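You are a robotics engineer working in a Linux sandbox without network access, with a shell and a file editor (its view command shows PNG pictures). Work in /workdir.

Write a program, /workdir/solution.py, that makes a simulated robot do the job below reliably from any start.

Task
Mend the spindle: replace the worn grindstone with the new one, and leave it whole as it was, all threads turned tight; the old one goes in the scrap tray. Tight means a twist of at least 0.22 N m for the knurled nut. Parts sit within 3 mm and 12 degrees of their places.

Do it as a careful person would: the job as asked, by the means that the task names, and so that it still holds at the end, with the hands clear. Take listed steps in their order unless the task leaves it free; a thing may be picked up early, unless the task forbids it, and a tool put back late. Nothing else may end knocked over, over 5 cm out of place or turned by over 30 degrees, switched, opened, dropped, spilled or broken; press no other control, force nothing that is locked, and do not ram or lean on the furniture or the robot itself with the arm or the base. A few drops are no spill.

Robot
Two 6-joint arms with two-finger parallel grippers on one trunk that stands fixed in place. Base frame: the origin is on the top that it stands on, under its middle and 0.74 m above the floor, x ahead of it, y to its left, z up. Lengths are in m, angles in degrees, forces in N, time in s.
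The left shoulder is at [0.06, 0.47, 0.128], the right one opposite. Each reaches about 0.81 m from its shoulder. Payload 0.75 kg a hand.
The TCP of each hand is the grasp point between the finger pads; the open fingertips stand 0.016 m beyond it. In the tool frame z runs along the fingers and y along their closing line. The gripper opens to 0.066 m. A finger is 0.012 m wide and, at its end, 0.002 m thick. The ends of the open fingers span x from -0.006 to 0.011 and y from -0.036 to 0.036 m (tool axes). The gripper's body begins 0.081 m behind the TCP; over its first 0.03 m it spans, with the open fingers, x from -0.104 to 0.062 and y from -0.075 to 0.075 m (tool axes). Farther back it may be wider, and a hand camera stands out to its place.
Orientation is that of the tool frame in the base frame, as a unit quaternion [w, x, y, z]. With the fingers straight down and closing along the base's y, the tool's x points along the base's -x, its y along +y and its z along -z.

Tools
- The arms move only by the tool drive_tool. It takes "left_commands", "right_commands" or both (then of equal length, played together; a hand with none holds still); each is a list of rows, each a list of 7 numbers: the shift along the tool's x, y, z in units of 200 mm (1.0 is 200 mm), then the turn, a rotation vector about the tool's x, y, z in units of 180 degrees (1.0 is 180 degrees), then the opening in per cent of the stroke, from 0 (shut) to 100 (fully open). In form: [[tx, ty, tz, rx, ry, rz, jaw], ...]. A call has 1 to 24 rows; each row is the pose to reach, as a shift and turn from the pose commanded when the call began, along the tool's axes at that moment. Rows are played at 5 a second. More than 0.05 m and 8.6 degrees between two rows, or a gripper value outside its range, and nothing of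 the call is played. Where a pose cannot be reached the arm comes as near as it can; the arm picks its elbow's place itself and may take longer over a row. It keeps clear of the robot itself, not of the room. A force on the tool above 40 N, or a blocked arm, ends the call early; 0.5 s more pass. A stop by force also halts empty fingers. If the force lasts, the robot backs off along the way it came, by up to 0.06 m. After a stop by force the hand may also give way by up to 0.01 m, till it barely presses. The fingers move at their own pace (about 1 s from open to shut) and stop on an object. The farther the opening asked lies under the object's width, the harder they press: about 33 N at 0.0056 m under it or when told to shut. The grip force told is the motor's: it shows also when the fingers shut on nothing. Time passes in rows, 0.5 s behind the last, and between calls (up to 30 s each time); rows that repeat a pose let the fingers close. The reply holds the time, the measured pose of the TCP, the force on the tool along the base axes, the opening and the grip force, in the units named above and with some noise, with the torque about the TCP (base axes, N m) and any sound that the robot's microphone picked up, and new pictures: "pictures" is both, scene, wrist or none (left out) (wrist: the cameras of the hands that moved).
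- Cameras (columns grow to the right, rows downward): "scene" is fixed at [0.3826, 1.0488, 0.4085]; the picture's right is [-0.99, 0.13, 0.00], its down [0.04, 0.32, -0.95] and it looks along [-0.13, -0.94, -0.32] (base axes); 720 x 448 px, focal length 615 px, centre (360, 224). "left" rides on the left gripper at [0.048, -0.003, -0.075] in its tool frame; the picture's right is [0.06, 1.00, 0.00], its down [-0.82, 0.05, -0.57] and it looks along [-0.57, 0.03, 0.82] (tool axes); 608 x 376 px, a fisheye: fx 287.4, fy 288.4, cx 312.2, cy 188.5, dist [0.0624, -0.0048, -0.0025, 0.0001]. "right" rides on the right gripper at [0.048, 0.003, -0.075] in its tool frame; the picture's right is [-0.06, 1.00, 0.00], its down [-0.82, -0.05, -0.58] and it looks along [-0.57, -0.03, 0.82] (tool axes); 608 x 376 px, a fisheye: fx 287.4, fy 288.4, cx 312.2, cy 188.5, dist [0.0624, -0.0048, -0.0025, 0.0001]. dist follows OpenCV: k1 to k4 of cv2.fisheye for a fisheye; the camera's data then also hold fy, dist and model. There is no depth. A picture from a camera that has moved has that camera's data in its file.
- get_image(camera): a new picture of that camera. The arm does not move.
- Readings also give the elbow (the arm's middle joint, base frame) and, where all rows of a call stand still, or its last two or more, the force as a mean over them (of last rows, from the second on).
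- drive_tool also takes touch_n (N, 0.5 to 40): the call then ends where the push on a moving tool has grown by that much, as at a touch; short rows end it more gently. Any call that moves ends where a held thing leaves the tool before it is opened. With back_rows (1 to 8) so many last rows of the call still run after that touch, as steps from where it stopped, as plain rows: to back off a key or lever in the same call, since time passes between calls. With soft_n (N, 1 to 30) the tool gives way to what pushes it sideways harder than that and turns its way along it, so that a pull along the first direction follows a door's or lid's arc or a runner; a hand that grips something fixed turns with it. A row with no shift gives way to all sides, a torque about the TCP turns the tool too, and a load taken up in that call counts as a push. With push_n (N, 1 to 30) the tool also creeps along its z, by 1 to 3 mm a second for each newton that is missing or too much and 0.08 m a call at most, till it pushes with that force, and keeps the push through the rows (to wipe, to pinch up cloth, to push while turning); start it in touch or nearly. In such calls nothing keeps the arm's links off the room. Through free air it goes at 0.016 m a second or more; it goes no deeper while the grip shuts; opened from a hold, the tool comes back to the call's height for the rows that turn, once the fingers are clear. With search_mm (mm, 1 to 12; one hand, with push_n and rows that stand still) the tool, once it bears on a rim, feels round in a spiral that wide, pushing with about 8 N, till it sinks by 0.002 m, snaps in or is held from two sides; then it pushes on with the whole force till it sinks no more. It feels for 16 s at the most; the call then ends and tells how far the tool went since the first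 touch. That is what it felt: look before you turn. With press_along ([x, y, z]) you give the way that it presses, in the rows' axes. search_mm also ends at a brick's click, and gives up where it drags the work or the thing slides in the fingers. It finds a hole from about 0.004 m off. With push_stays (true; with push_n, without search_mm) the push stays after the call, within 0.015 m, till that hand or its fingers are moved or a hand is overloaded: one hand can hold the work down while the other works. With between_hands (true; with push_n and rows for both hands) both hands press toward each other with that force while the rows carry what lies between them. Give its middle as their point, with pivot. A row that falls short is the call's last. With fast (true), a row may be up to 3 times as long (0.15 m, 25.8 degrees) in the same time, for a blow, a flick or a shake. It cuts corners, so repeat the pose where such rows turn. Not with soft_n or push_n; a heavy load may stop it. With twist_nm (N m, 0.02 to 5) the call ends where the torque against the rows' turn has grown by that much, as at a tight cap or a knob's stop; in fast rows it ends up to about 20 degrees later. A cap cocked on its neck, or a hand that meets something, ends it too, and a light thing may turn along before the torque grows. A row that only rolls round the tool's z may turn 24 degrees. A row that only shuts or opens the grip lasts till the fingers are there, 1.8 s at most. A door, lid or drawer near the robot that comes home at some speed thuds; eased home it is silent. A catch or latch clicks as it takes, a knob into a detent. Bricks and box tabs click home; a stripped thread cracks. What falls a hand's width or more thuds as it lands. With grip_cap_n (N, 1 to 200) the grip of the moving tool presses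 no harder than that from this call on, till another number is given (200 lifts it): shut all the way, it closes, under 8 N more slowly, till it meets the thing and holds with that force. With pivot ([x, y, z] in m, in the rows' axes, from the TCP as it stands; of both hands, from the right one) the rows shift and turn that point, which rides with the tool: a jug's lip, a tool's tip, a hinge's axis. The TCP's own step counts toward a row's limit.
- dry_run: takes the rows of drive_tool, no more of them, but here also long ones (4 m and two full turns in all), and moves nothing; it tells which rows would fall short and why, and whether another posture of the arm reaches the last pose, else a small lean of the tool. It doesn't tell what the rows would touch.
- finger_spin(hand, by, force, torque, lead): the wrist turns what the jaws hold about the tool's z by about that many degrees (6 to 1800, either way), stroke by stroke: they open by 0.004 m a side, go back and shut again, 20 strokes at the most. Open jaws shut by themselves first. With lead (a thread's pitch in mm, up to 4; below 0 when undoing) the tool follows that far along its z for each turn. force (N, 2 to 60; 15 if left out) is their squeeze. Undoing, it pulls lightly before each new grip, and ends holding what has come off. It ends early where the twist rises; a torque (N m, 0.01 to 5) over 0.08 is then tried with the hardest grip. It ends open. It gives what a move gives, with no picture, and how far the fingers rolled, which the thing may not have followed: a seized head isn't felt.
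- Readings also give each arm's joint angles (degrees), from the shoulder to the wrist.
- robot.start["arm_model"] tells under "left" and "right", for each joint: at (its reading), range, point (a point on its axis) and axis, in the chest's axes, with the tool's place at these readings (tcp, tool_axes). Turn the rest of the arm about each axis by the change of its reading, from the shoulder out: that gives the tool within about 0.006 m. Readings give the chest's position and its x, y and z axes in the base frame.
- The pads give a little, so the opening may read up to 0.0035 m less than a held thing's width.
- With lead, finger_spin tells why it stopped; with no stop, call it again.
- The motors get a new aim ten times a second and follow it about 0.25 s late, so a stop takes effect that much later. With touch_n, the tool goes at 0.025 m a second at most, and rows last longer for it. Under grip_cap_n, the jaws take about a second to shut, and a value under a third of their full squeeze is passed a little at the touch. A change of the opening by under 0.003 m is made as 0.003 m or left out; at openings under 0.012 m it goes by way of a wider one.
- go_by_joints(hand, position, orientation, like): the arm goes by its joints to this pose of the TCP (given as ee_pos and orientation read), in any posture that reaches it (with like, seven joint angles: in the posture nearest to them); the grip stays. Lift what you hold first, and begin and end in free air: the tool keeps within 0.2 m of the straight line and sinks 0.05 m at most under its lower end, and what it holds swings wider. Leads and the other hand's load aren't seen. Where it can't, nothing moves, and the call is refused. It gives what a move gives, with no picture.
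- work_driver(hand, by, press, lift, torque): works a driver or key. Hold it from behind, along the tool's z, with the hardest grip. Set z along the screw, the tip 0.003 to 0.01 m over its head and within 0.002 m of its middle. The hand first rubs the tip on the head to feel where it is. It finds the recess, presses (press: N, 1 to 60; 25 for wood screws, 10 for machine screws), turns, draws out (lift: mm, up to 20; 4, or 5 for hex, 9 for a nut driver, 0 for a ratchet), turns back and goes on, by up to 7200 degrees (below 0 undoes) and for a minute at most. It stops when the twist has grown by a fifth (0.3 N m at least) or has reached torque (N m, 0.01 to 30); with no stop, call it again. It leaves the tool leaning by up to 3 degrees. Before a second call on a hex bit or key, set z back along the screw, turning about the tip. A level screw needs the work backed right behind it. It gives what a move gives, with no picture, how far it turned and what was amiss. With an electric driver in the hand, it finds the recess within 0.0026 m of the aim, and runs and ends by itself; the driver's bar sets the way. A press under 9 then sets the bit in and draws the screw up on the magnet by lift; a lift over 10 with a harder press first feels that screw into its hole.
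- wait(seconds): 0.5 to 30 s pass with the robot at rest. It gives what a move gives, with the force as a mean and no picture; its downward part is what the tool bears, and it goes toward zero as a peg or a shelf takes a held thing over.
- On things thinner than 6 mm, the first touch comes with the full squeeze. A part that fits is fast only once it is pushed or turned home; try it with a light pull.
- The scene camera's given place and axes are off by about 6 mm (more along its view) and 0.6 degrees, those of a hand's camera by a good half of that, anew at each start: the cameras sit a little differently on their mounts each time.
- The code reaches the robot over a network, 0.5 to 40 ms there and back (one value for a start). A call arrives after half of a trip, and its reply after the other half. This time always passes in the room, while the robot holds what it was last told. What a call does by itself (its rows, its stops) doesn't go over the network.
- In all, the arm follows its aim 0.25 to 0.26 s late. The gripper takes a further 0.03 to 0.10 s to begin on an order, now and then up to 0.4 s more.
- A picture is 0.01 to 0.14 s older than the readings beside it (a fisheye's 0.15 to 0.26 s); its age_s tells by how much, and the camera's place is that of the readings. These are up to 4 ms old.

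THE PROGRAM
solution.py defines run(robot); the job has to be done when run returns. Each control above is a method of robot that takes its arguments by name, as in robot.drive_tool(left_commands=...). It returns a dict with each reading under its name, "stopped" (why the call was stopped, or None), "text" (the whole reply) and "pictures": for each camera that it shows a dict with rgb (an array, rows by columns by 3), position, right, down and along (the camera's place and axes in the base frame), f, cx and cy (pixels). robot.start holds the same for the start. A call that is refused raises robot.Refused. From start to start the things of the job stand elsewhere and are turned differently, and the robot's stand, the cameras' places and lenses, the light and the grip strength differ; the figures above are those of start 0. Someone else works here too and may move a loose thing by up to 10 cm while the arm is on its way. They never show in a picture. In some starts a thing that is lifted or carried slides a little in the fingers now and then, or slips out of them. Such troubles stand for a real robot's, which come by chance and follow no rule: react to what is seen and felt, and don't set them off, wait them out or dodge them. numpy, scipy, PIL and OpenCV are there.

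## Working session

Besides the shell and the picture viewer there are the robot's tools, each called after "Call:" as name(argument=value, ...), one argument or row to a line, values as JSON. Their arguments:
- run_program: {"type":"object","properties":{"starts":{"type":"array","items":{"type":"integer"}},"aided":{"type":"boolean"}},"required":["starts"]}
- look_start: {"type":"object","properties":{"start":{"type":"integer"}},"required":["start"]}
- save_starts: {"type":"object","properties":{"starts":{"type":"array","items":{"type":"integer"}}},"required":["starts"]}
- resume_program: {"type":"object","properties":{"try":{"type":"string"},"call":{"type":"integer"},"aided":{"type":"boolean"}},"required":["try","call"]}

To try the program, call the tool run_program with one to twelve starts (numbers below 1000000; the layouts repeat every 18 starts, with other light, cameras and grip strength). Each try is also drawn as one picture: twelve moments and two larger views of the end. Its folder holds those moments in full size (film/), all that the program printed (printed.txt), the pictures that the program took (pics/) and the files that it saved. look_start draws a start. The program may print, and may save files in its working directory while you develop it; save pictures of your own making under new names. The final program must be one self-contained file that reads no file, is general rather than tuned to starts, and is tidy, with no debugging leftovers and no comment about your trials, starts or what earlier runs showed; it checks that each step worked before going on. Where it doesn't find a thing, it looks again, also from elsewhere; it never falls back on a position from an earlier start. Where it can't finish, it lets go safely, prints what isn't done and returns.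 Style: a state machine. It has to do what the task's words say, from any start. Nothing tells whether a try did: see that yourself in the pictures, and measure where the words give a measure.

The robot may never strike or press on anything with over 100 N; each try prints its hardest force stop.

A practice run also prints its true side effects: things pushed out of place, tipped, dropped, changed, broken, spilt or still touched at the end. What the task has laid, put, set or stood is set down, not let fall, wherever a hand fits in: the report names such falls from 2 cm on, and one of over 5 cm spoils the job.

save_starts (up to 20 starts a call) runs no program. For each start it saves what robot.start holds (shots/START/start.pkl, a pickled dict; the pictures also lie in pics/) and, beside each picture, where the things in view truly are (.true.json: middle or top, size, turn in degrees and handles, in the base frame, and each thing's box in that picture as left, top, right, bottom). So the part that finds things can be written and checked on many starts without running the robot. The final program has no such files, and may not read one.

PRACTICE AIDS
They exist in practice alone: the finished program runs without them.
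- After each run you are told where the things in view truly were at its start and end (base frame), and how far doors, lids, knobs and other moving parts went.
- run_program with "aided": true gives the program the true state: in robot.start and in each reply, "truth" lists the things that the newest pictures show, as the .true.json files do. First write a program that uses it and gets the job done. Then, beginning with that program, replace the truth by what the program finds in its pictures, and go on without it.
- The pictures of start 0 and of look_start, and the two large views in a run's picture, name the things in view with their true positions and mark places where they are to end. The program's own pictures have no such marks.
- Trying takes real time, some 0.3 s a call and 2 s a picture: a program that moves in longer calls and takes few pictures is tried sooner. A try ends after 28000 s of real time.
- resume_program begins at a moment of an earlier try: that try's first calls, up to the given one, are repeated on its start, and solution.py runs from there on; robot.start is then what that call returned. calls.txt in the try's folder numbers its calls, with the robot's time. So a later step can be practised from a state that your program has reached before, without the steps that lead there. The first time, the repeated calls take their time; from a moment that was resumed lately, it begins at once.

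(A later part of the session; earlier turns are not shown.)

View /workdir/view/m.png

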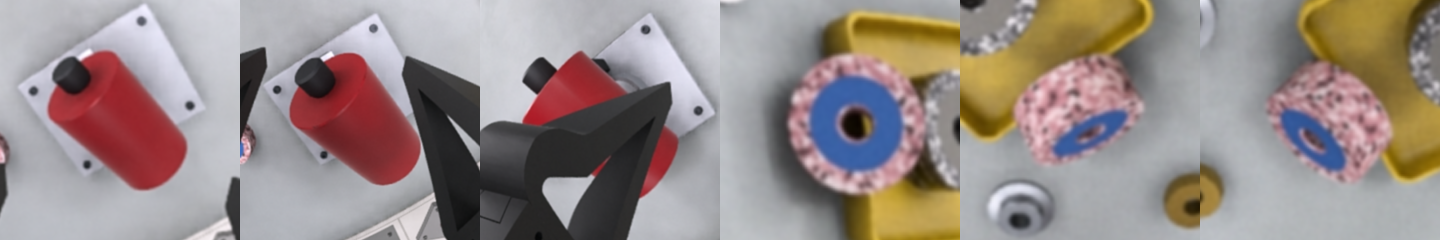

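```bash
cd /workdir && wc -l dev/src/*.py && cat dev/build.sh && cat dev/lib.py && cat dev/wrap.py && cat dev/resume.sh
```

```text
  157 dev/src/a_geometry.py
  186 dev/src/b_photo.py
  496 dev/src/c_things.py
  277 dev/src/d_arm.py
  216 dev/src/e_room.py
  763 dev/src/f_job.py
 2095 total
#!/bin/bash
# build.sh            -> final solution.py
# build.sh dev [file] -> with the logging wrapper (and an optional experiment that redefines run)
cd /workdir
cat dev/src/*.py > solution.py
if [ "$1" = dev ]; then cat $2 dev/wrap.py >> solution.py; fi
python3 -m py_compile solution.py && rm -rf __pycache__ && wc -l solution.py
"""dev helper: load the modules in dev/src into one namespace"""
import glob,sys,pickle,json,os
sys.path.insert(0,'/workdir/dev')
for _f in sorted(glob.glob('/workdir/dev/src/*.py')): exec(compile(open(_f).read(),_f,'exec'))
np.set_printoptions(precision=4, suppress=True, linewidth=170)
def show(im,name='/workdir/view/m.png'): cv2.imwrite(name,np.clip(im,0,255).astype(np.uint8)[:,:,::-1])
def tile(ims,cols):
    h=max(i.shape[0] for i in ims); w=max(i.shape[1] for i in ims)
    M=np.zeros((h*((len(ims)+cols-1)//cols),w*cols,3),np.uint8)
    for k,i in enumerate(ims): M[(k//cols)*h:(k//cols)*h+i.shape[0],(k%cols)*w:(k%cols)*w+i.shape[1]]=np.clip(i,0,255)
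    return M
def read_pose(r,side):
    q=r[side+'_orientation']; return frame(Rotation.from_quat([q[1],q[2],q[3],q[0]]).as_matrix(),np.array(r[side+'_ee_pos']))
def survey_runs():
    return dict(sorted({int(r.split('start')[1]):r for r in glob.glob('/workdir/runs/009_start*')+glob.glob('/workdir/runs/010_start*')}.items()))
def logpics(run):
    out={}; last=None
    for tag,p,R,r in pickle.load(open(run+'/log.pkl','rb')):
        if 't' in r: last=r
        for c,d in r.get('pictures',{}).items(): out[tag if c!='scene' else tag+'_scene']=(d,last,r)
    return out
def overlay(photo,outline,pose,match=None,s=3,pad=12):
    im=cv2.resize(np.clip(photo.rgb,0,255).astype(np.uint8),None,fx=s,fy=s,interpolation=cv2.INTER_CUBIC)
    uv=photo.pixels(apply(pose,outline[:,:3]))
    for k,u in enumerate(uv): cv2.circle(im,(int(round((u[0]+.5)*s-.5)),int(round((u[1]+.5)*s-.5))),1,(0,255,0) if match is None or match[k]>.3 else (255,0,255),-1)
    a=np.clip(uv.min(0)-pad,0,[600,370]).astype(int)*s; b=np.clip(uv.max(0)+pad,8,[608,376]).astype(int)*s
    return im[a[1]:b[1],a[0]:b[0]]
class Fake:
    def __init__(s,start): s.start=start
def load(run):
    run=glob.glob(f'/workdir/runs/{run}*')[0]; return {n:(name,st,kw,r) for n,name,st,kw,r in pickle.load(open(run+'/log.pkl','rb'))}
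def pic(L,n): return next(iter(L[n][3]['pictures'].values()))
def steps(L,a,b,side='left'):
    for n in range(a,b+1):
        name,st,kw,r=L[n]
        if name!='drive_tool': print(n,name); continue
        rows=np.array(kw.get(side+'_commands',[[0]*7]))
        print(n,st[2] if len(st)>2 else '',len(rows),'cmd',np.round(rows[-1,:3]*200,1),'pos',np.round(np.array(r[side+'_ee_pos'])*1e3,1),'F',r[side+'_wrist_force'],'T',r[side+'_ft_torque'],'w',r[side+'_width'],r['stopped'] or '')
_NAMES = {'worn stone': 'worn grindstone', 'new stone': 'new grindstone', 'flange': 'clamp flange', 'nut': 'knurled nut', 'guard': 'wheel guard'}
class Run:
    """a logged run: job from a snapshot, photos by call number"""
    def __init__(s,run,snap='guard_off'):
        s.dir=glob.glob(f'/workdir/runs/{run}*')[0]; s.L=load(run); s.job=s.snap(snap); s.name=run
        s.lines=[l for l in open(s.dir+'/out.txt') if l[:4].strip().isdigit()]
    def snap(s,name):
        class U(pickle.Unpickler):
            def persistent_load(u,i): return None if i in('robot','none') else globals()[i[2:]]
        fs=sorted(glob.glob(f'{s.dir}/snap_*{name}.pkl'),key=lambda f:int(f.split('snap_')[1].split('_')[0]))
        job=U(open(fs[0],'rb')).load(); st=pickle.load(open(s.dir+'/start.pkl','rb'))
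        for a in job.arms: a.tint=camera_tint(st['pictures'][a.side])
        if isinstance(job.room.leaflet,np.ndarray): job.room.place_leaflet(job.room.leaflet)
        return job
    def arm(s,n):
        side=s.L[n][2]['camera']; arm=s.job.arms[side=='right']; k=n
        while side+'_width' not in s.L[k][3]: k-=1
        arm.reading=s.L[k][3]; return arm
    def P(s,n): return s.arm(n).photo_of(pic(s.L,n))
    def truth(s,n,name):
        for k in (n+1,n):
            for t in s.L.get(k,[0,0,0,{}])[3].get('truth',[]):
                if t['name']==_NAMES.get(name,name) and 'centre' in t: return t
    def calls(s,word):
        return [(int(l.split()[0]),l) for l in s.lines if l.split()[2:3]==[word]]
def vec(text,k=0):
    import re
    return np.array(eval(re.findall(r'\(-?[\d.]+,-?[\d.]+,-?[\d.]+\)',text)[k]))/1e3
def shots(): return pickle.load(open('/workdir/dev/tumbled.pkl','rb'))
def shot_photo(s):
    ph=Photo(s['picture'],s['pose'],s['tint']); ph.free=s['free'].astype(np.float32); return ph
def crop(ph,c,half,size=200,im=None):
    uv=ph.pixels(np.array(c)); h=half/np.linalg.norm(c-ph.pose[:3,3])*287; k=size/2/h
    M=np.float32([[k,0,size/2-k*uv[0]],[0,k,size/2-k*uv[1]]])
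    return np.ascontiguousarray(np.clip(cv2.warpAffine(ph.rgb if im is None else im,M,(size,size),flags=cv2.INTER_CUBIC),0,255).astype(np.uint8)),M


# ---- dev wrapper
import pickle as _pk, sys as _sys, traceback as _tb, builtins as _bi, time as _time
np.set_printoptions(precision=4, suppress=True, linewidth=170)
RESUME = None
_out = open('out.txt', 'w'); _LOG = []; _DEPTH = [0]; _NP = [0]
def print(*a):
    line = ' '.join(str(x) for x in a)
    _out.write(f'{SPY.n:4d} {SPY.t:6.1f} ' + ' ' * _DEPTH[0] + line + '\n'); _out.flush()
    if line.startswith(('Trouble', 'Not done')): _bi.print(SPY.n, line)
class _Spy:
    def __init__(s, robot):
        s._r = robot; s.start = robot.start; s.Refused = robot.Refused; s.n = 0; s.t = 0; s.truth = {}; s.seen = {}; s.pic = 0
        s.note(robot.start)
    def note(s, r):
        s.t = r.get('t', s.t)
        if r.get('pictures'): s.pic = s.n
        for t in r.get('truth', []):
            if 'centre' in t: s.truth[t['name']] = t; s.seen[t['name']] = s.pic
    def __getattr__(s, name):
        def call(**kw):
            t0 = _time.time(); r = getattr(s._r, name)(**kw); s.n += 1; s.note(r); r['real'] = _time.time() - t0
            f = _sys._getframe(1); st = []
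            while f is not None:
                if f.f_code.co_name != 'traced': st.append(f.f_code.co_name)
                f = f.f_back
            _LOG.append((s.n, name, st[:8], kw, dict(r)))
            if r.get('stopped') or r.get('heard'): print('** stopped:', r.get('stopped'), 'heard:', r.get('heard'))
            return r
        return call
_NAMES = {'worn stone': 'worn grindstone', 'new stone': 'new grindstone', 'flange': 'clamp flange', 'nut': 'knurled nut', 'guard': 'wheel guard'}
def _mm(v): return '(' + ','.join(f'{1000 * x:.1f}' for x in v) + ')'
def _err(part, foot):
    t = SPY.truth.get(_NAMES[part.name])
    if not t: return ''
    c = np.array(t['centre']); c[2] = t['foot_top_z'][0]
    return f" err{_mm(foot - c)} tilt {t.get('tilt')} yaw {t.get('yaw')}" + ('' if SPY.seen[_NAMES[part.name]] == SPY.pic else ' stale')
def _mid(part):
    t = SPY.truth.get(_NAMES[part.name])
    return f" true {_mm(t['centre'])} tilt {t.get('tilt')}" if t else ''
def _desc(p): return f"{_mm(p[:3, 3])} y{heading(-p[:3, 0]):.0f}/l{np.degrees(np.arcsin(p[2, 0])):.0f}"
def _short(a):
    if isinstance(a, Part): return a.name
    if isinstance(a, Arm): return a.side
    if isinstance(a, np.ndarray) and a.shape == (4, 4): return _desc(a) if a[2, 2] < 0 else f'{_mm(a[:3, 3])}@{heading(a[:3, 0]):.0f}'
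    if isinstance(a, np.ndarray) and a.shape == (3,): return _mm(a)
    if isinstance(a, (float, np.floating)): return f'{a:.4g}'
    if isinstance(a, list): return '[..]'
    if isinstance(a, tuple): return '(' + ', '.join(_short(x) for x in a) + ')'
    if isinstance(a, (str, int, bool, np.bool_, np.integer, State)) or a is None: return str(a)
    return '.'
def _trace(owner, name, after=None, enter=True):
    if (name not in globals()) if owner is None else not hasattr(owner, name): return
    fn = globals()[name] if owner is None else getattr(owner, name)
    def traced(*a, **k):
        shown = ' '.join(_short(x) for x in a if not isinstance(x, Job))
        if enter: print(name, shown)
        if _DEPTH[0] == 0 and owner is Job: _snap(a[0], name)
        _DEPTH[0] += 1
        try: r = fn(*a, **k)
        finally: _DEPTH[0] -= 1
        if after or not enter or r is not None: print(('= ' if enter else name + ' ' + shown + ' = ') + _short(r), after(r, *a, **k) if after else '')
        return r
    if owner is None: globals()[name] = traced
    else: setattr(owner, name, traced)
class _Pk(_pk.Pickler):
    def persistent_id(s, o):
        if o is SPY: return 'robot'
        if isinstance(o, Photo): return 'none'
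        if isinstance(o, dict) and 'rgb' in o: return 'none'
        if isinstance(o, type) and o.__name__ in globals() and globals()[o.__name__] is o: return 'g:' + o.__name__
class _Un(_pk.Unpickler):
    def persistent_load(s, i): return SPY if i == 'robot' else None if i == 'none' else globals()[i[2:]]
def _snap(job, name):
    with open(f'snap_{SPY.n}_{name}.pkl', 'wb') as f: _Pk(f).dump(job)
def _install():
    for s in State:
        _trace(Job, s.name.lower())
    for n in 'recover leave look_at seek examine face_guard take bring fit_on slide_on lay_in_tray park set_down check_tray unscrew'.split(): _trace(Job, n)
    _trace(Job, 'take_hold', lambda r, j, arm, part, *a: f"w {arm.read('width')} hold {_mm(arm.hold[:3, 3])}")
    _trace(Job, 'spot', lambda r, j, ph, part, *a, **k: _mm(part.foot) + _err(part, part.foot), False)
    _trace(Job, 'track', lambda r, j, ph, part, *a, **k: _mm(part.foot) + (_err(part, part.foot) if part.tumble is None else f' tilt {tilt_of(part.pose):.0f} to {heading(part.pose[:3, 2]):.0f} mid {_mm(part.middle)}' + _mid(part)), False)
    _trace(Job, 'check_hold', lambda r, j, arm, part, *a, **k: 'hold ' + _mm(arm.hold[:3, 3]) + f" w {arm.read('width')} tip {np.degrees(np.arccos(min(1, (arm.pose() @ arm.hold)[2, 2]))):.1f}" + _err(part, (arm.pose() @ arm.hold)[:3, 3]), False)
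    _trace(Job, 'let_go', None, False); _trace(Part, 'put', lambda r, part, pose: f'tilt {tilt_of(pose):.0f} to {heading(pose[:3, 2]):.0f} mid {_mm(part.middle)}' + _mid(part), False)
    _trace(Job, 'choose_grip', None, False); _trace(Job, 'choose_spot', None, False)
    _trace(Job, 'find_shaftx', lambda r, j, *a: 'off ' + _mm(r - j.room.spindle[:3, 3] - SHAFT_TOP * UP))
    _trace(Arm, 'press', lambda r, arm, pose, *a: 'miss ' + _mm((arm.pose() - pose)[:3, 3]) + f' F {[c[4]["left_wrist_force" if arm.side == "left" else "right_wrist_force"][2] for c in _LOG[-8:] if "t" in c[4]]}', False)
    _trace(Arm, 'wring', None, False); _trace(Arm, 'drag', lambda r, arm, *a: f"F {arm.read('wrist_force')} w {arm.read('width')} true {_mid(arm.load)}", False); _trace(Arm, 'comes_up', lambda r, arm, *a: f'F {[c[4][arm.side + "_wrist_force"][2] for c in _LOG[-5:] if "t" in c[4]]}', False)
    _trace(None, 'find_tray', lambda r, *a: 'true ' + _mm(SPY.truth['scrap tray']['centre']) if 'scrap tray' in SPY.truth else '', False); _trace(Arm, 'feel_for_hole', lambda r, arm: _desc(arm.pose()), False)
    _trace(Job, 'choose_stroke', lambda r, j: f'{j.worker.side} gauged {[a.side for a in j.gauged]} stroke {j.stroke} lean {j.nut_lean} ' + f' spindle {_short(j.room.spindle)}' + _err(j.guard, j.guard.foot) + f' tray {_short(j.room.tray)} leaflet {_short(j.room.leaflet and j.room.leaflet.pose)} spots {len(j.room.spots)} offs {np.round(np.degrees(j.arms[0].offsets), 2)} offs_r {np.round(np.degrees(j.arms[1].offsets), 2)}', False)
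    _trace(Job, 'turn_nut', lambda r, j, *a, **k: f'foot {_mm(j.nut.foot)} F {j.worker.read("wrist_force")} w {j.worker.read("width")}' + _err(j.nut, j.nut.foot), False)
    _trace(Arm, 'settle', lambda r, arm, pose: 'miss ' + _mm((arm.pose() - pose)[:3, 3]) + f' {angle_between(arm.pose(), pose):.1f}deg', False)
    _trace(Arm, 'lower', lambda r, arm, pose, *a, **k: 'miss ' + _mm((arm.pose() - pose)[:3, 3]) + f' F {arm.read("wrist_force")}', False)
    _trace(Room, 'travel', lambda r, room, arm, pose, *a, **k: 'miss ' + _mm((arm.pose() - pose)[:3, 3]), False)
    _trace(Calibration, 'learn', None, False)
    _trace(None, 'fit_part', None, False)
    _trace(None, 'find_lying', lambda r, photos, part, *a: ' '.join(f'[t{tilt_of(p):.0f} {_mm(p[:3, 3])} q{q:.2f} w{w:.0f}]' for p, q, w in r[:3]), False)
_run = run
def run(robot):
    global SPY
    SPY = _Spy(robot); _pk.dump(dict(robot.start), open('start.pkl', 'wb')); _install(); t0 = _time.time()
    try:
        if RESUME:
            job = _Un(open(RESUME, 'rb')).load(); _, n, name = RESUME.split('/')[-1][:-4].split('_', 2); SPY.n = int(n)
            if isinstance(job.room.leaflet, np.ndarray): job.room.place_leaflet(job.room.leaflet)
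            job.setbacks = dict.fromkeys(State, 0); job.state = State[name.upper()]; job.run()
        else: _run(SPY)
    except BaseException:
        print(_tb.format_exc()); _bi.print(_tb.format_exc()[-600:])
    finally:
        _pk.dump(_LOG, open('log.pkl', 'wb'))
        _bi.print('calls', SPY.n, 't', SPY.t, 'real', round(_time.time() - t0), 'from', _time.strftime('%H:%M:%S', _time.gmtime(t0)), 'cpu', round(_time.process_time()))
#!/bin/bash
# resume.sh <snapshot file> [experiment]
cd /workdir; dev/build.sh dev $2; sed -i "s#^RESUME = None#RESUME = '$(realpath $1)'#" solution.py
```

```bash
cd /workdir && cat dev/src/a_geometry.py dev/src/b_photo.py
```

```text
"""Change the grindstone of the spindle.

Guard, nut and flange are taken off and parked on the table, the worn stone goes into the
scrap tray, and the new stone, flange, nut and guard are fitted again.  Every move is aimed
with the hand cameras.  Lengths are in metres, joint angles in radians, other angles in
degrees, and poses are 4 x 4 matrices.
"""
from dataclasses import dataclass, field
from enum import Enum
from itertools import product

import cv2
import numpy as np
from scipy.signal import fftconvolve
from scipy.spatial.transform import Rotation


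class Setback(Exception):
    """A step did not work out; it may be tried again."""


# ---------------------------------------------------------------------------------- geometry

UP = np.array([0.0, 0.0, 1.0])


def about(axis, radians):
    """Rotation matrices about a coordinate axis (0, 1 or 2), for any array of angles."""
    i, j = (axis + 1) % 3, (axis + 2) % 3
    matrix = np.zeros(np.shape(radians) + (3, 3))
    matrix[..., axis, axis] = 1
    matrix[..., i, i] = matrix[..., j, j] = np.cos(radians)
    matrix[..., j, i] = np.sin(radians)
    matrix[..., i, j] = -np.sin(radians)
    return matrix


def frame(rotation, position):
    shape = np.broadcast_shapes(np.shape(rotation)[:-2], np.shape(position)[:-1])
    pose = np.zeros(shape + (4, 4))
    pose[..., :3, :3], pose[..., :3, 3], pose[..., 3, 3] = rotation, position, 1
    return pose


def upright(position, yaw=0.0):
    return frame(about(2, np.radians(yaw)), position)


def tipped(position, yaw, tilt):
    """A pose whose z axis leans by `tilt` toward the heading `yaw`."""
    return frame(about(2, np.radians(yaw)) @ about(1, np.radians(tilt)), position)


def tilt_of(pose):
    return np.degrees(np.arccos(np.clip(pose[..., 2, 2], -1, 1)))


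def lean_of(tool):
    """Degrees by which a hand leans about its closing line."""
    return np.degrees(np.arctan2(tool[..., 2, 0], -tool[..., 2, 2]))


def inverse(pose):
    return np.linalg.inv(pose)


def apply(pose, points):
    return points @ np.swapaxes(pose[..., :3, :3], -1, -2) + pose[..., None, :3, 3]


def raised(pose, height):
    return upright(np.multiply.outer(height, UP)) @ pose


def nudge(step):
    """The pose of a small step: a rotation vector, then a shift."""
    return frame(Rotation.from_rotvec(step[..., :3]).as_matrix(), step[..., 3:])


def step_of(pose):
    return np.r_[Rotation.from_matrix(pose[:3, :3]).as_rotvec(), pose[:3, 3]]


def spread(degrees, metres):
    """Covariance of a step, from its standard deviations."""
    return np.diag(np.r_[np.radians(degrees) * np.ones(3), metres * np.ones(3)] ** 2)


def distance(a, b):
    """Distance on the table's plane."""
    a, b = np.asarray(a), np.asarray(b)
    return np.hypot(a[..., 0] - b[..., 0], a[..., 1] - b[..., 1])


def wrapped(degrees):
    return (degrees + 180) % 360 - 180


def grid(xs, ys, z=0.0):
    """Points of a level grid, indexed [y, x]."""
    x, y = np.meshgrid(xs, ys)
    return np.dstack([x, y, np.full(x.shape, z)])


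def span(half, step):
    count = int(round(half / step))
    return np.arange(-count, count + 1) * step


def heading(vector):
    return np.degrees(np.arctan2(vector[..., 1], vector[..., 0]))


def angle_between(a, b):
    """Degrees by which the orientations of poses differ."""
    trace = (a[..., :3, :3] * b[..., :3, :3]).sum(axis=(-1, -2))
    return np.degrees(np.arccos(np.clip((trace - 1) / 2, -1, 1)))


def hand_pose(point, yaw, lean, at=np.zeros(3)):
    """Tool pose with the fingers down and the place `at` of the tool frame at `point`.

    The hand leans about its closing line, the wrist moving toward the heading `yaw`."""
    return tipped(point, yaw, np.add(lean, 180)) @ upright(-np.asarray(at))


# -------------------------------------------------------------------------------- kinematics

UPPER_ARM, FOREARM, WRIST_TO_TCP = np.hypot(0.06, 0.3), 0.3, 0.2
ELBOW_BEND = np.arctan2(0.06, 0.3)


def elbow_of(shoulder, q):
    link = about(2, q[..., 0]) @ about(1, q[..., 1] + ELBOW_BEND)
    return shoulder + UPPER_ARM * link[..., 2]


def pose_of(shoulder, q):
    forearm = about(2, q[..., 0]) @ about(1, q[..., 1] + q[..., 2])
    tool = forearm @ about(2, q[..., 3]) @ about(1, q[..., 4]) @ about(2, q[..., 5])
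    wrist = elbow_of(shoulder, q) + FOREARM * forearm[..., 2]
    return frame(tool, wrist + WRIST_TO_TCP * tool[..., 2])


def joints_of(shoulder, pose):
    """Elbow-up joint angles for tool poses; the arm is stretched where they are too far."""
    x, y, z = np.moveaxis(pose[..., :3, 3] - WRIST_TO_TCP * pose[..., :3, 2] - shoulder, -1, 0)
    cosine = (x * x + y * y + z * z - UPPER_ARM ** 2 - FOREARM ** 2) / (2 * UPPER_ARM * FOREARM)
    elbow = np.arccos(np.clip(cosine, -1, 1))
    swing = np.arctan2(y, x)
    tip = np.arctan2(np.hypot(x, y), z) - np.arctan2(FOREARM * np.sin(elbow),
                                                     UPPER_ARM + FOREARM * np.cos(elbow))
    w = np.swapaxes(about(2, swing) @ about(1, tip + elbow), -1, -2) @ pose[..., :3, :3]
    return np.stack([swing, tip - ELBOW_BEND, elbow + ELBOW_BEND,
                     np.arctan2(w[..., 1, 2], w[..., 0, 2]),
                     np.arccos(np.clip(w[..., 2, 2], -1, 1)),
                     np.arctan2(w[..., 2, 1], -w[..., 2, 0])], axis=-1)


# ---------------------------------------------------------------------------------- pictures

def camera_pose(picture):
    u, _, v = np.linalg.svd(np.array([picture['right'], picture['down'], picture['along']]).T)
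    return frame(u @ v, np.array(picture['position']))


def blur(image, sigma):
    return cv2.GaussianBlur(image.astype(np.float32), (0, 0), sigma)


def slopes(image):
    return (cv2.Sobel(image, cv2.CV_32F, 1, 0, scale=1 / 8),
            cv2.Sobel(image, cv2.CV_32F, 0, 1, scale=1 / 8))


def sample(image, pixels, border=cv2.BORDER_REPLICATE):
    """Interpolated values of an image at an array of pixel positions."""
    flat = pixels.reshape(len(pixels), -1, 2).astype(np.float32)
    values = cv2.remap(image, flat, None, cv2.INTER_LINEAR, borderMode=border)
    return values.reshape(pixels.shape[:-1] + image.shape[2:])


def morphed(image, operation, size):
    disc = cv2.getStructuringElement(cv2.MORPH_ELLIPSE, (size, size))
    return cv2.morphologyEx(image, operation, disc)


def colour_share(rgb, colour):
    """How clearly pixels have a colour, from 0 to 1."""
    r, g, b = np.moveaxis(rgb, -1, 0)
    excess = {'red': r - np.maximum(g, b) - np.maximum(g - b, 0),
              'pink': 2.7 * (r - g - np.maximum(g - b, 0)),
              'yellow': np.minimum(r, g) - b - 0.3 * abs(r - g),
              'blue': 0.88 * b - r}[colour]
    return np.clip((excess / (rgb.max(axis=-1) + 15) - 0.1) / 0.15, 0, 1).astype(np.float32)


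def camera_tint(picture):
    """The colour cast of a hand camera, from the grey fingers in its lower corners."""
    colour = picture['rgb'][-46:-6, np.r_[10:110, -110:-10]].mean(axis=(0, 1)) + 1
    return colour / colour.max()


class Photo:
    """A hand camera's picture, with the camera's pose and the pixels the fingers leave free."""

    def __init__(self, picture, pose, tint=1.0):
        self.pose = pose
        self.focus = np.array([picture['f'], picture['fy']])
        self.middle = np.array([picture['cx'], picture['cy']])
        self.bend = np.r_[picture['dist'][::-1], 1]
        self.rgb = blur(np.minimum(picture['rgb'] / tint, 255), 0.8)
        self.slopes = slopes(blur(self.rgb, 1))
        self.free = np.zeros(self.rgb.shape[:2], np.float32)
        self.free[4:-4, 4:-4] = 1
        grey = self.rgb.mean(axis=2)
        slope = np.linalg.norm(np.dstack(slopes(self.rgb)), axis=2)
        self.grain = 1 + 1.5 * float(np.percentile(slope[grey >= np.median(grey)], 35))

    def pixels(self, points):
        x, y, z = np.tensordot(self.pose[:3, :3].T, points - self.pose[:3, 3], (1, -1))
        radius = np.sqrt(x * x + y * y) + 1e-12
        angle = np.minimum(np.arctan2(radius, z), 1.5)
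        scale = angle * np.polyval(self.bend, angle * angle) / radius
        return np.stack([x * scale, y * scale], axis=-1) * self.focus + self.middle

    def shows(self, pixels):
        return sample(self.free, pixels, cv2.BORDER_CONSTANT) > 0.5

    def eye(self, pose):
        """The camera's place in the frame of a pose."""
        return (inverse(pose) @ self.pose)[..., :3, 3]

    def pixel_size(self, point):
        return np.linalg.norm(point - self.pose[:3, 3]) / self.focus[0]


# An outline is an array of edge points: position, direction of the edge, and contrast
# (1 where the thing is known to be darker than what lies around it, else 0).

def circle(radius, z, count=48, centre=(0, 0), contrast=0):
    angle = np.linspace(0, 2 * np.pi, count, endpoint=False)
    c, s, one = np.cos(angle), np.sin(angle), np.ones(count)
    return np.c_[centre[0] + radius * c, centre[1] + radius * s, z * one, -s, c, 0 * one,
                 contrast * one]


def segment(start, end, count, contrast=0):
    way = np.subtract(end, start)
    points = start + np.outer((np.arange(count) + 0.5) / count, way)
    return np.c_[points, np.tile(np.r_[way / np.linalg.norm(way), contrast], (count, 1))]


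def project(photo, outline, pose):
    """Pixel positions of an outline and its outward normals in the picture."""
    pixels = photo.pixels(apply(pose, outline[:, :3]))
    along = photo.pixels(apply(pose, outline[:, :3] + 1e-4 * outline[:, 3:6])) - pixels
    along /= np.linalg.norm(along, axis=1, keepdims=True)
    return pixels, np.c_[-along[:, 1], along[:, 0]]


def edge_strength(change, contrast):
    """Strength of colour changes across edges (axes: edge point, trial, colour)."""
    signed = np.maximum(change.sum(axis=-1), 0) / np.sqrt(3)
    return np.where(contrast[:, None] > 0, signed, np.linalg.norm(change, axis=-1))


def best_shift(photo, pixels, normals, contrast, reach):
    """The shift in pixels that lays the most outline points on edges."""
    shifts = grid(span(reach, 1), span(reach, 1))[..., :2].reshape(-1, 2)
    across, down = (sample(slope, pixels[:, None] + shifts) for slope in photo.slopes)
    change = across * normals[:, None, :1] + down * normals[:, None, 1:]
    askew = np.linalg.norm(across * normals[:, None, 1:] - down * normals[:, None, :1], axis=-1)
    strength = edge_strength(change, contrast)
    score = (strength / (strength + 2 * askew + 2 * photo.grain)).mean(axis=0)
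    return shifts[np.argmax(score * (1 - 0.1 * (shifts ** 2).sum(axis=1) / reach ** 2))]


def nearest_edges(photo, pixels, normals, contrast, reach):
    """For each outline point: how far along its normal an edge lies, and how clear it is."""
    steps = span(reach + 1, 0.5)
    line = pixels[:, None] + steps[:, None] * normals[:, None]
    aside = 1.2 * normals[:, None, ::-1] * [1, -1]
    profile = sum(sample(photo.rgb, line + k * aside) for k in (-1, 0, 1)) / 3
    strength = edge_strength((profile[:, 3:] - profile[:, :-3]) / 1.5, contrast)
    steps = steps[:-3] + 0.75
    left, mid, right = strength[:, :-2], strength[:, 1:-1], strength[:, 2:]
    peaks = mid * (mid >= left) * (mid >= right)
    pick = np.arange(len(pixels)), np.argmax(peaks * np.exp(-(steps[1:-1] / reach) ** 2), axis=1)
    a, b, c = left[pick], mid[pick], right[pick]
    offset = steps[1:-1][pick[1]] + 0.25 * np.clip((c - a) / (2 * b - a - c + 1e-6), -1, 1)
    return offset, np.clip(peaks[pick] / photo.grain - 0.7, 0, 1.5) / 1.5


@dataclass
class Fit:
    pose: np.ndarray
    step: np.ndarray
    cov: np.ndarray
    match: np.ndarray
    shown: np.ndarray

    def quality(self, which=slice(None)):
        return self.match[which].sum() / max(self.shown[which].sum(), 8)


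def align(photo, outline, pose, cov, search=0, pieces=1, start=np.zeros(6)):
    """Move `pose` by a step of prior covariance `cov` till the outline lies on edges.

    With `search`, each of the outline's `pieces` is first sought within so many pixels."""
    step, prior, contrast = start, np.linalg.inv(cov), outline[:, 6]
    posterior = cov

    def linearised():
        at = photo.pixels(apply(pose @ nudge(step + 1e-5 * np.eye(7, 6, -1)), outline[:, :3]))
        return at[0], np.moveaxis(at[1:] - at[0], 0, -1) / 1e-5

    def solve(targets, normals, weight, slack):
        nonlocal step, posterior
        for _ in range(4):
            pixels, jacobian = linearised()
            miss = ((targets - pixels) * normals).sum(axis=1)
            rows = np.einsum('ni,nij->nj', normals, jacobian)
            trust = weight / (1 + (miss / slack) ** 2)
            posterior = np.linalg.inv(prior + rows.T @ (trust[:, None] * rows))
            step = step + posterior @ (rows.T @ (trust * miss) - prior @ step)
        return miss

    if search:
        pixels, normals = project(photo, outline, pose @ nudge(step))
        shown = photo.shows(pixels)
        for piece in np.array_split(np.arange(len(outline)), pieces):
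            used = piece[shown[piece]]
            if len(used):
                pixels[piece] += best_shift(photo, pixels[used], normals[used], contrast[used],
                                            search)
        solve(pixels, normals, shown / 4, 50)
    for reach in (5, 3.5, 2.5, 2):
        pixels, normals = project(photo, outline, pose @ nudge(step))
        shown = photo.shows(pixels)
        offset, clarity = nearest_edges(photo, pixels, normals, contrast, reach)
        miss = solve(pixels + offset[:, None] * normals, normals, clarity * shown, reach / 3)
    return Fit(pose @ nudge(step), step, posterior, clarity * shown * (abs(miss) < 1), shown)
```

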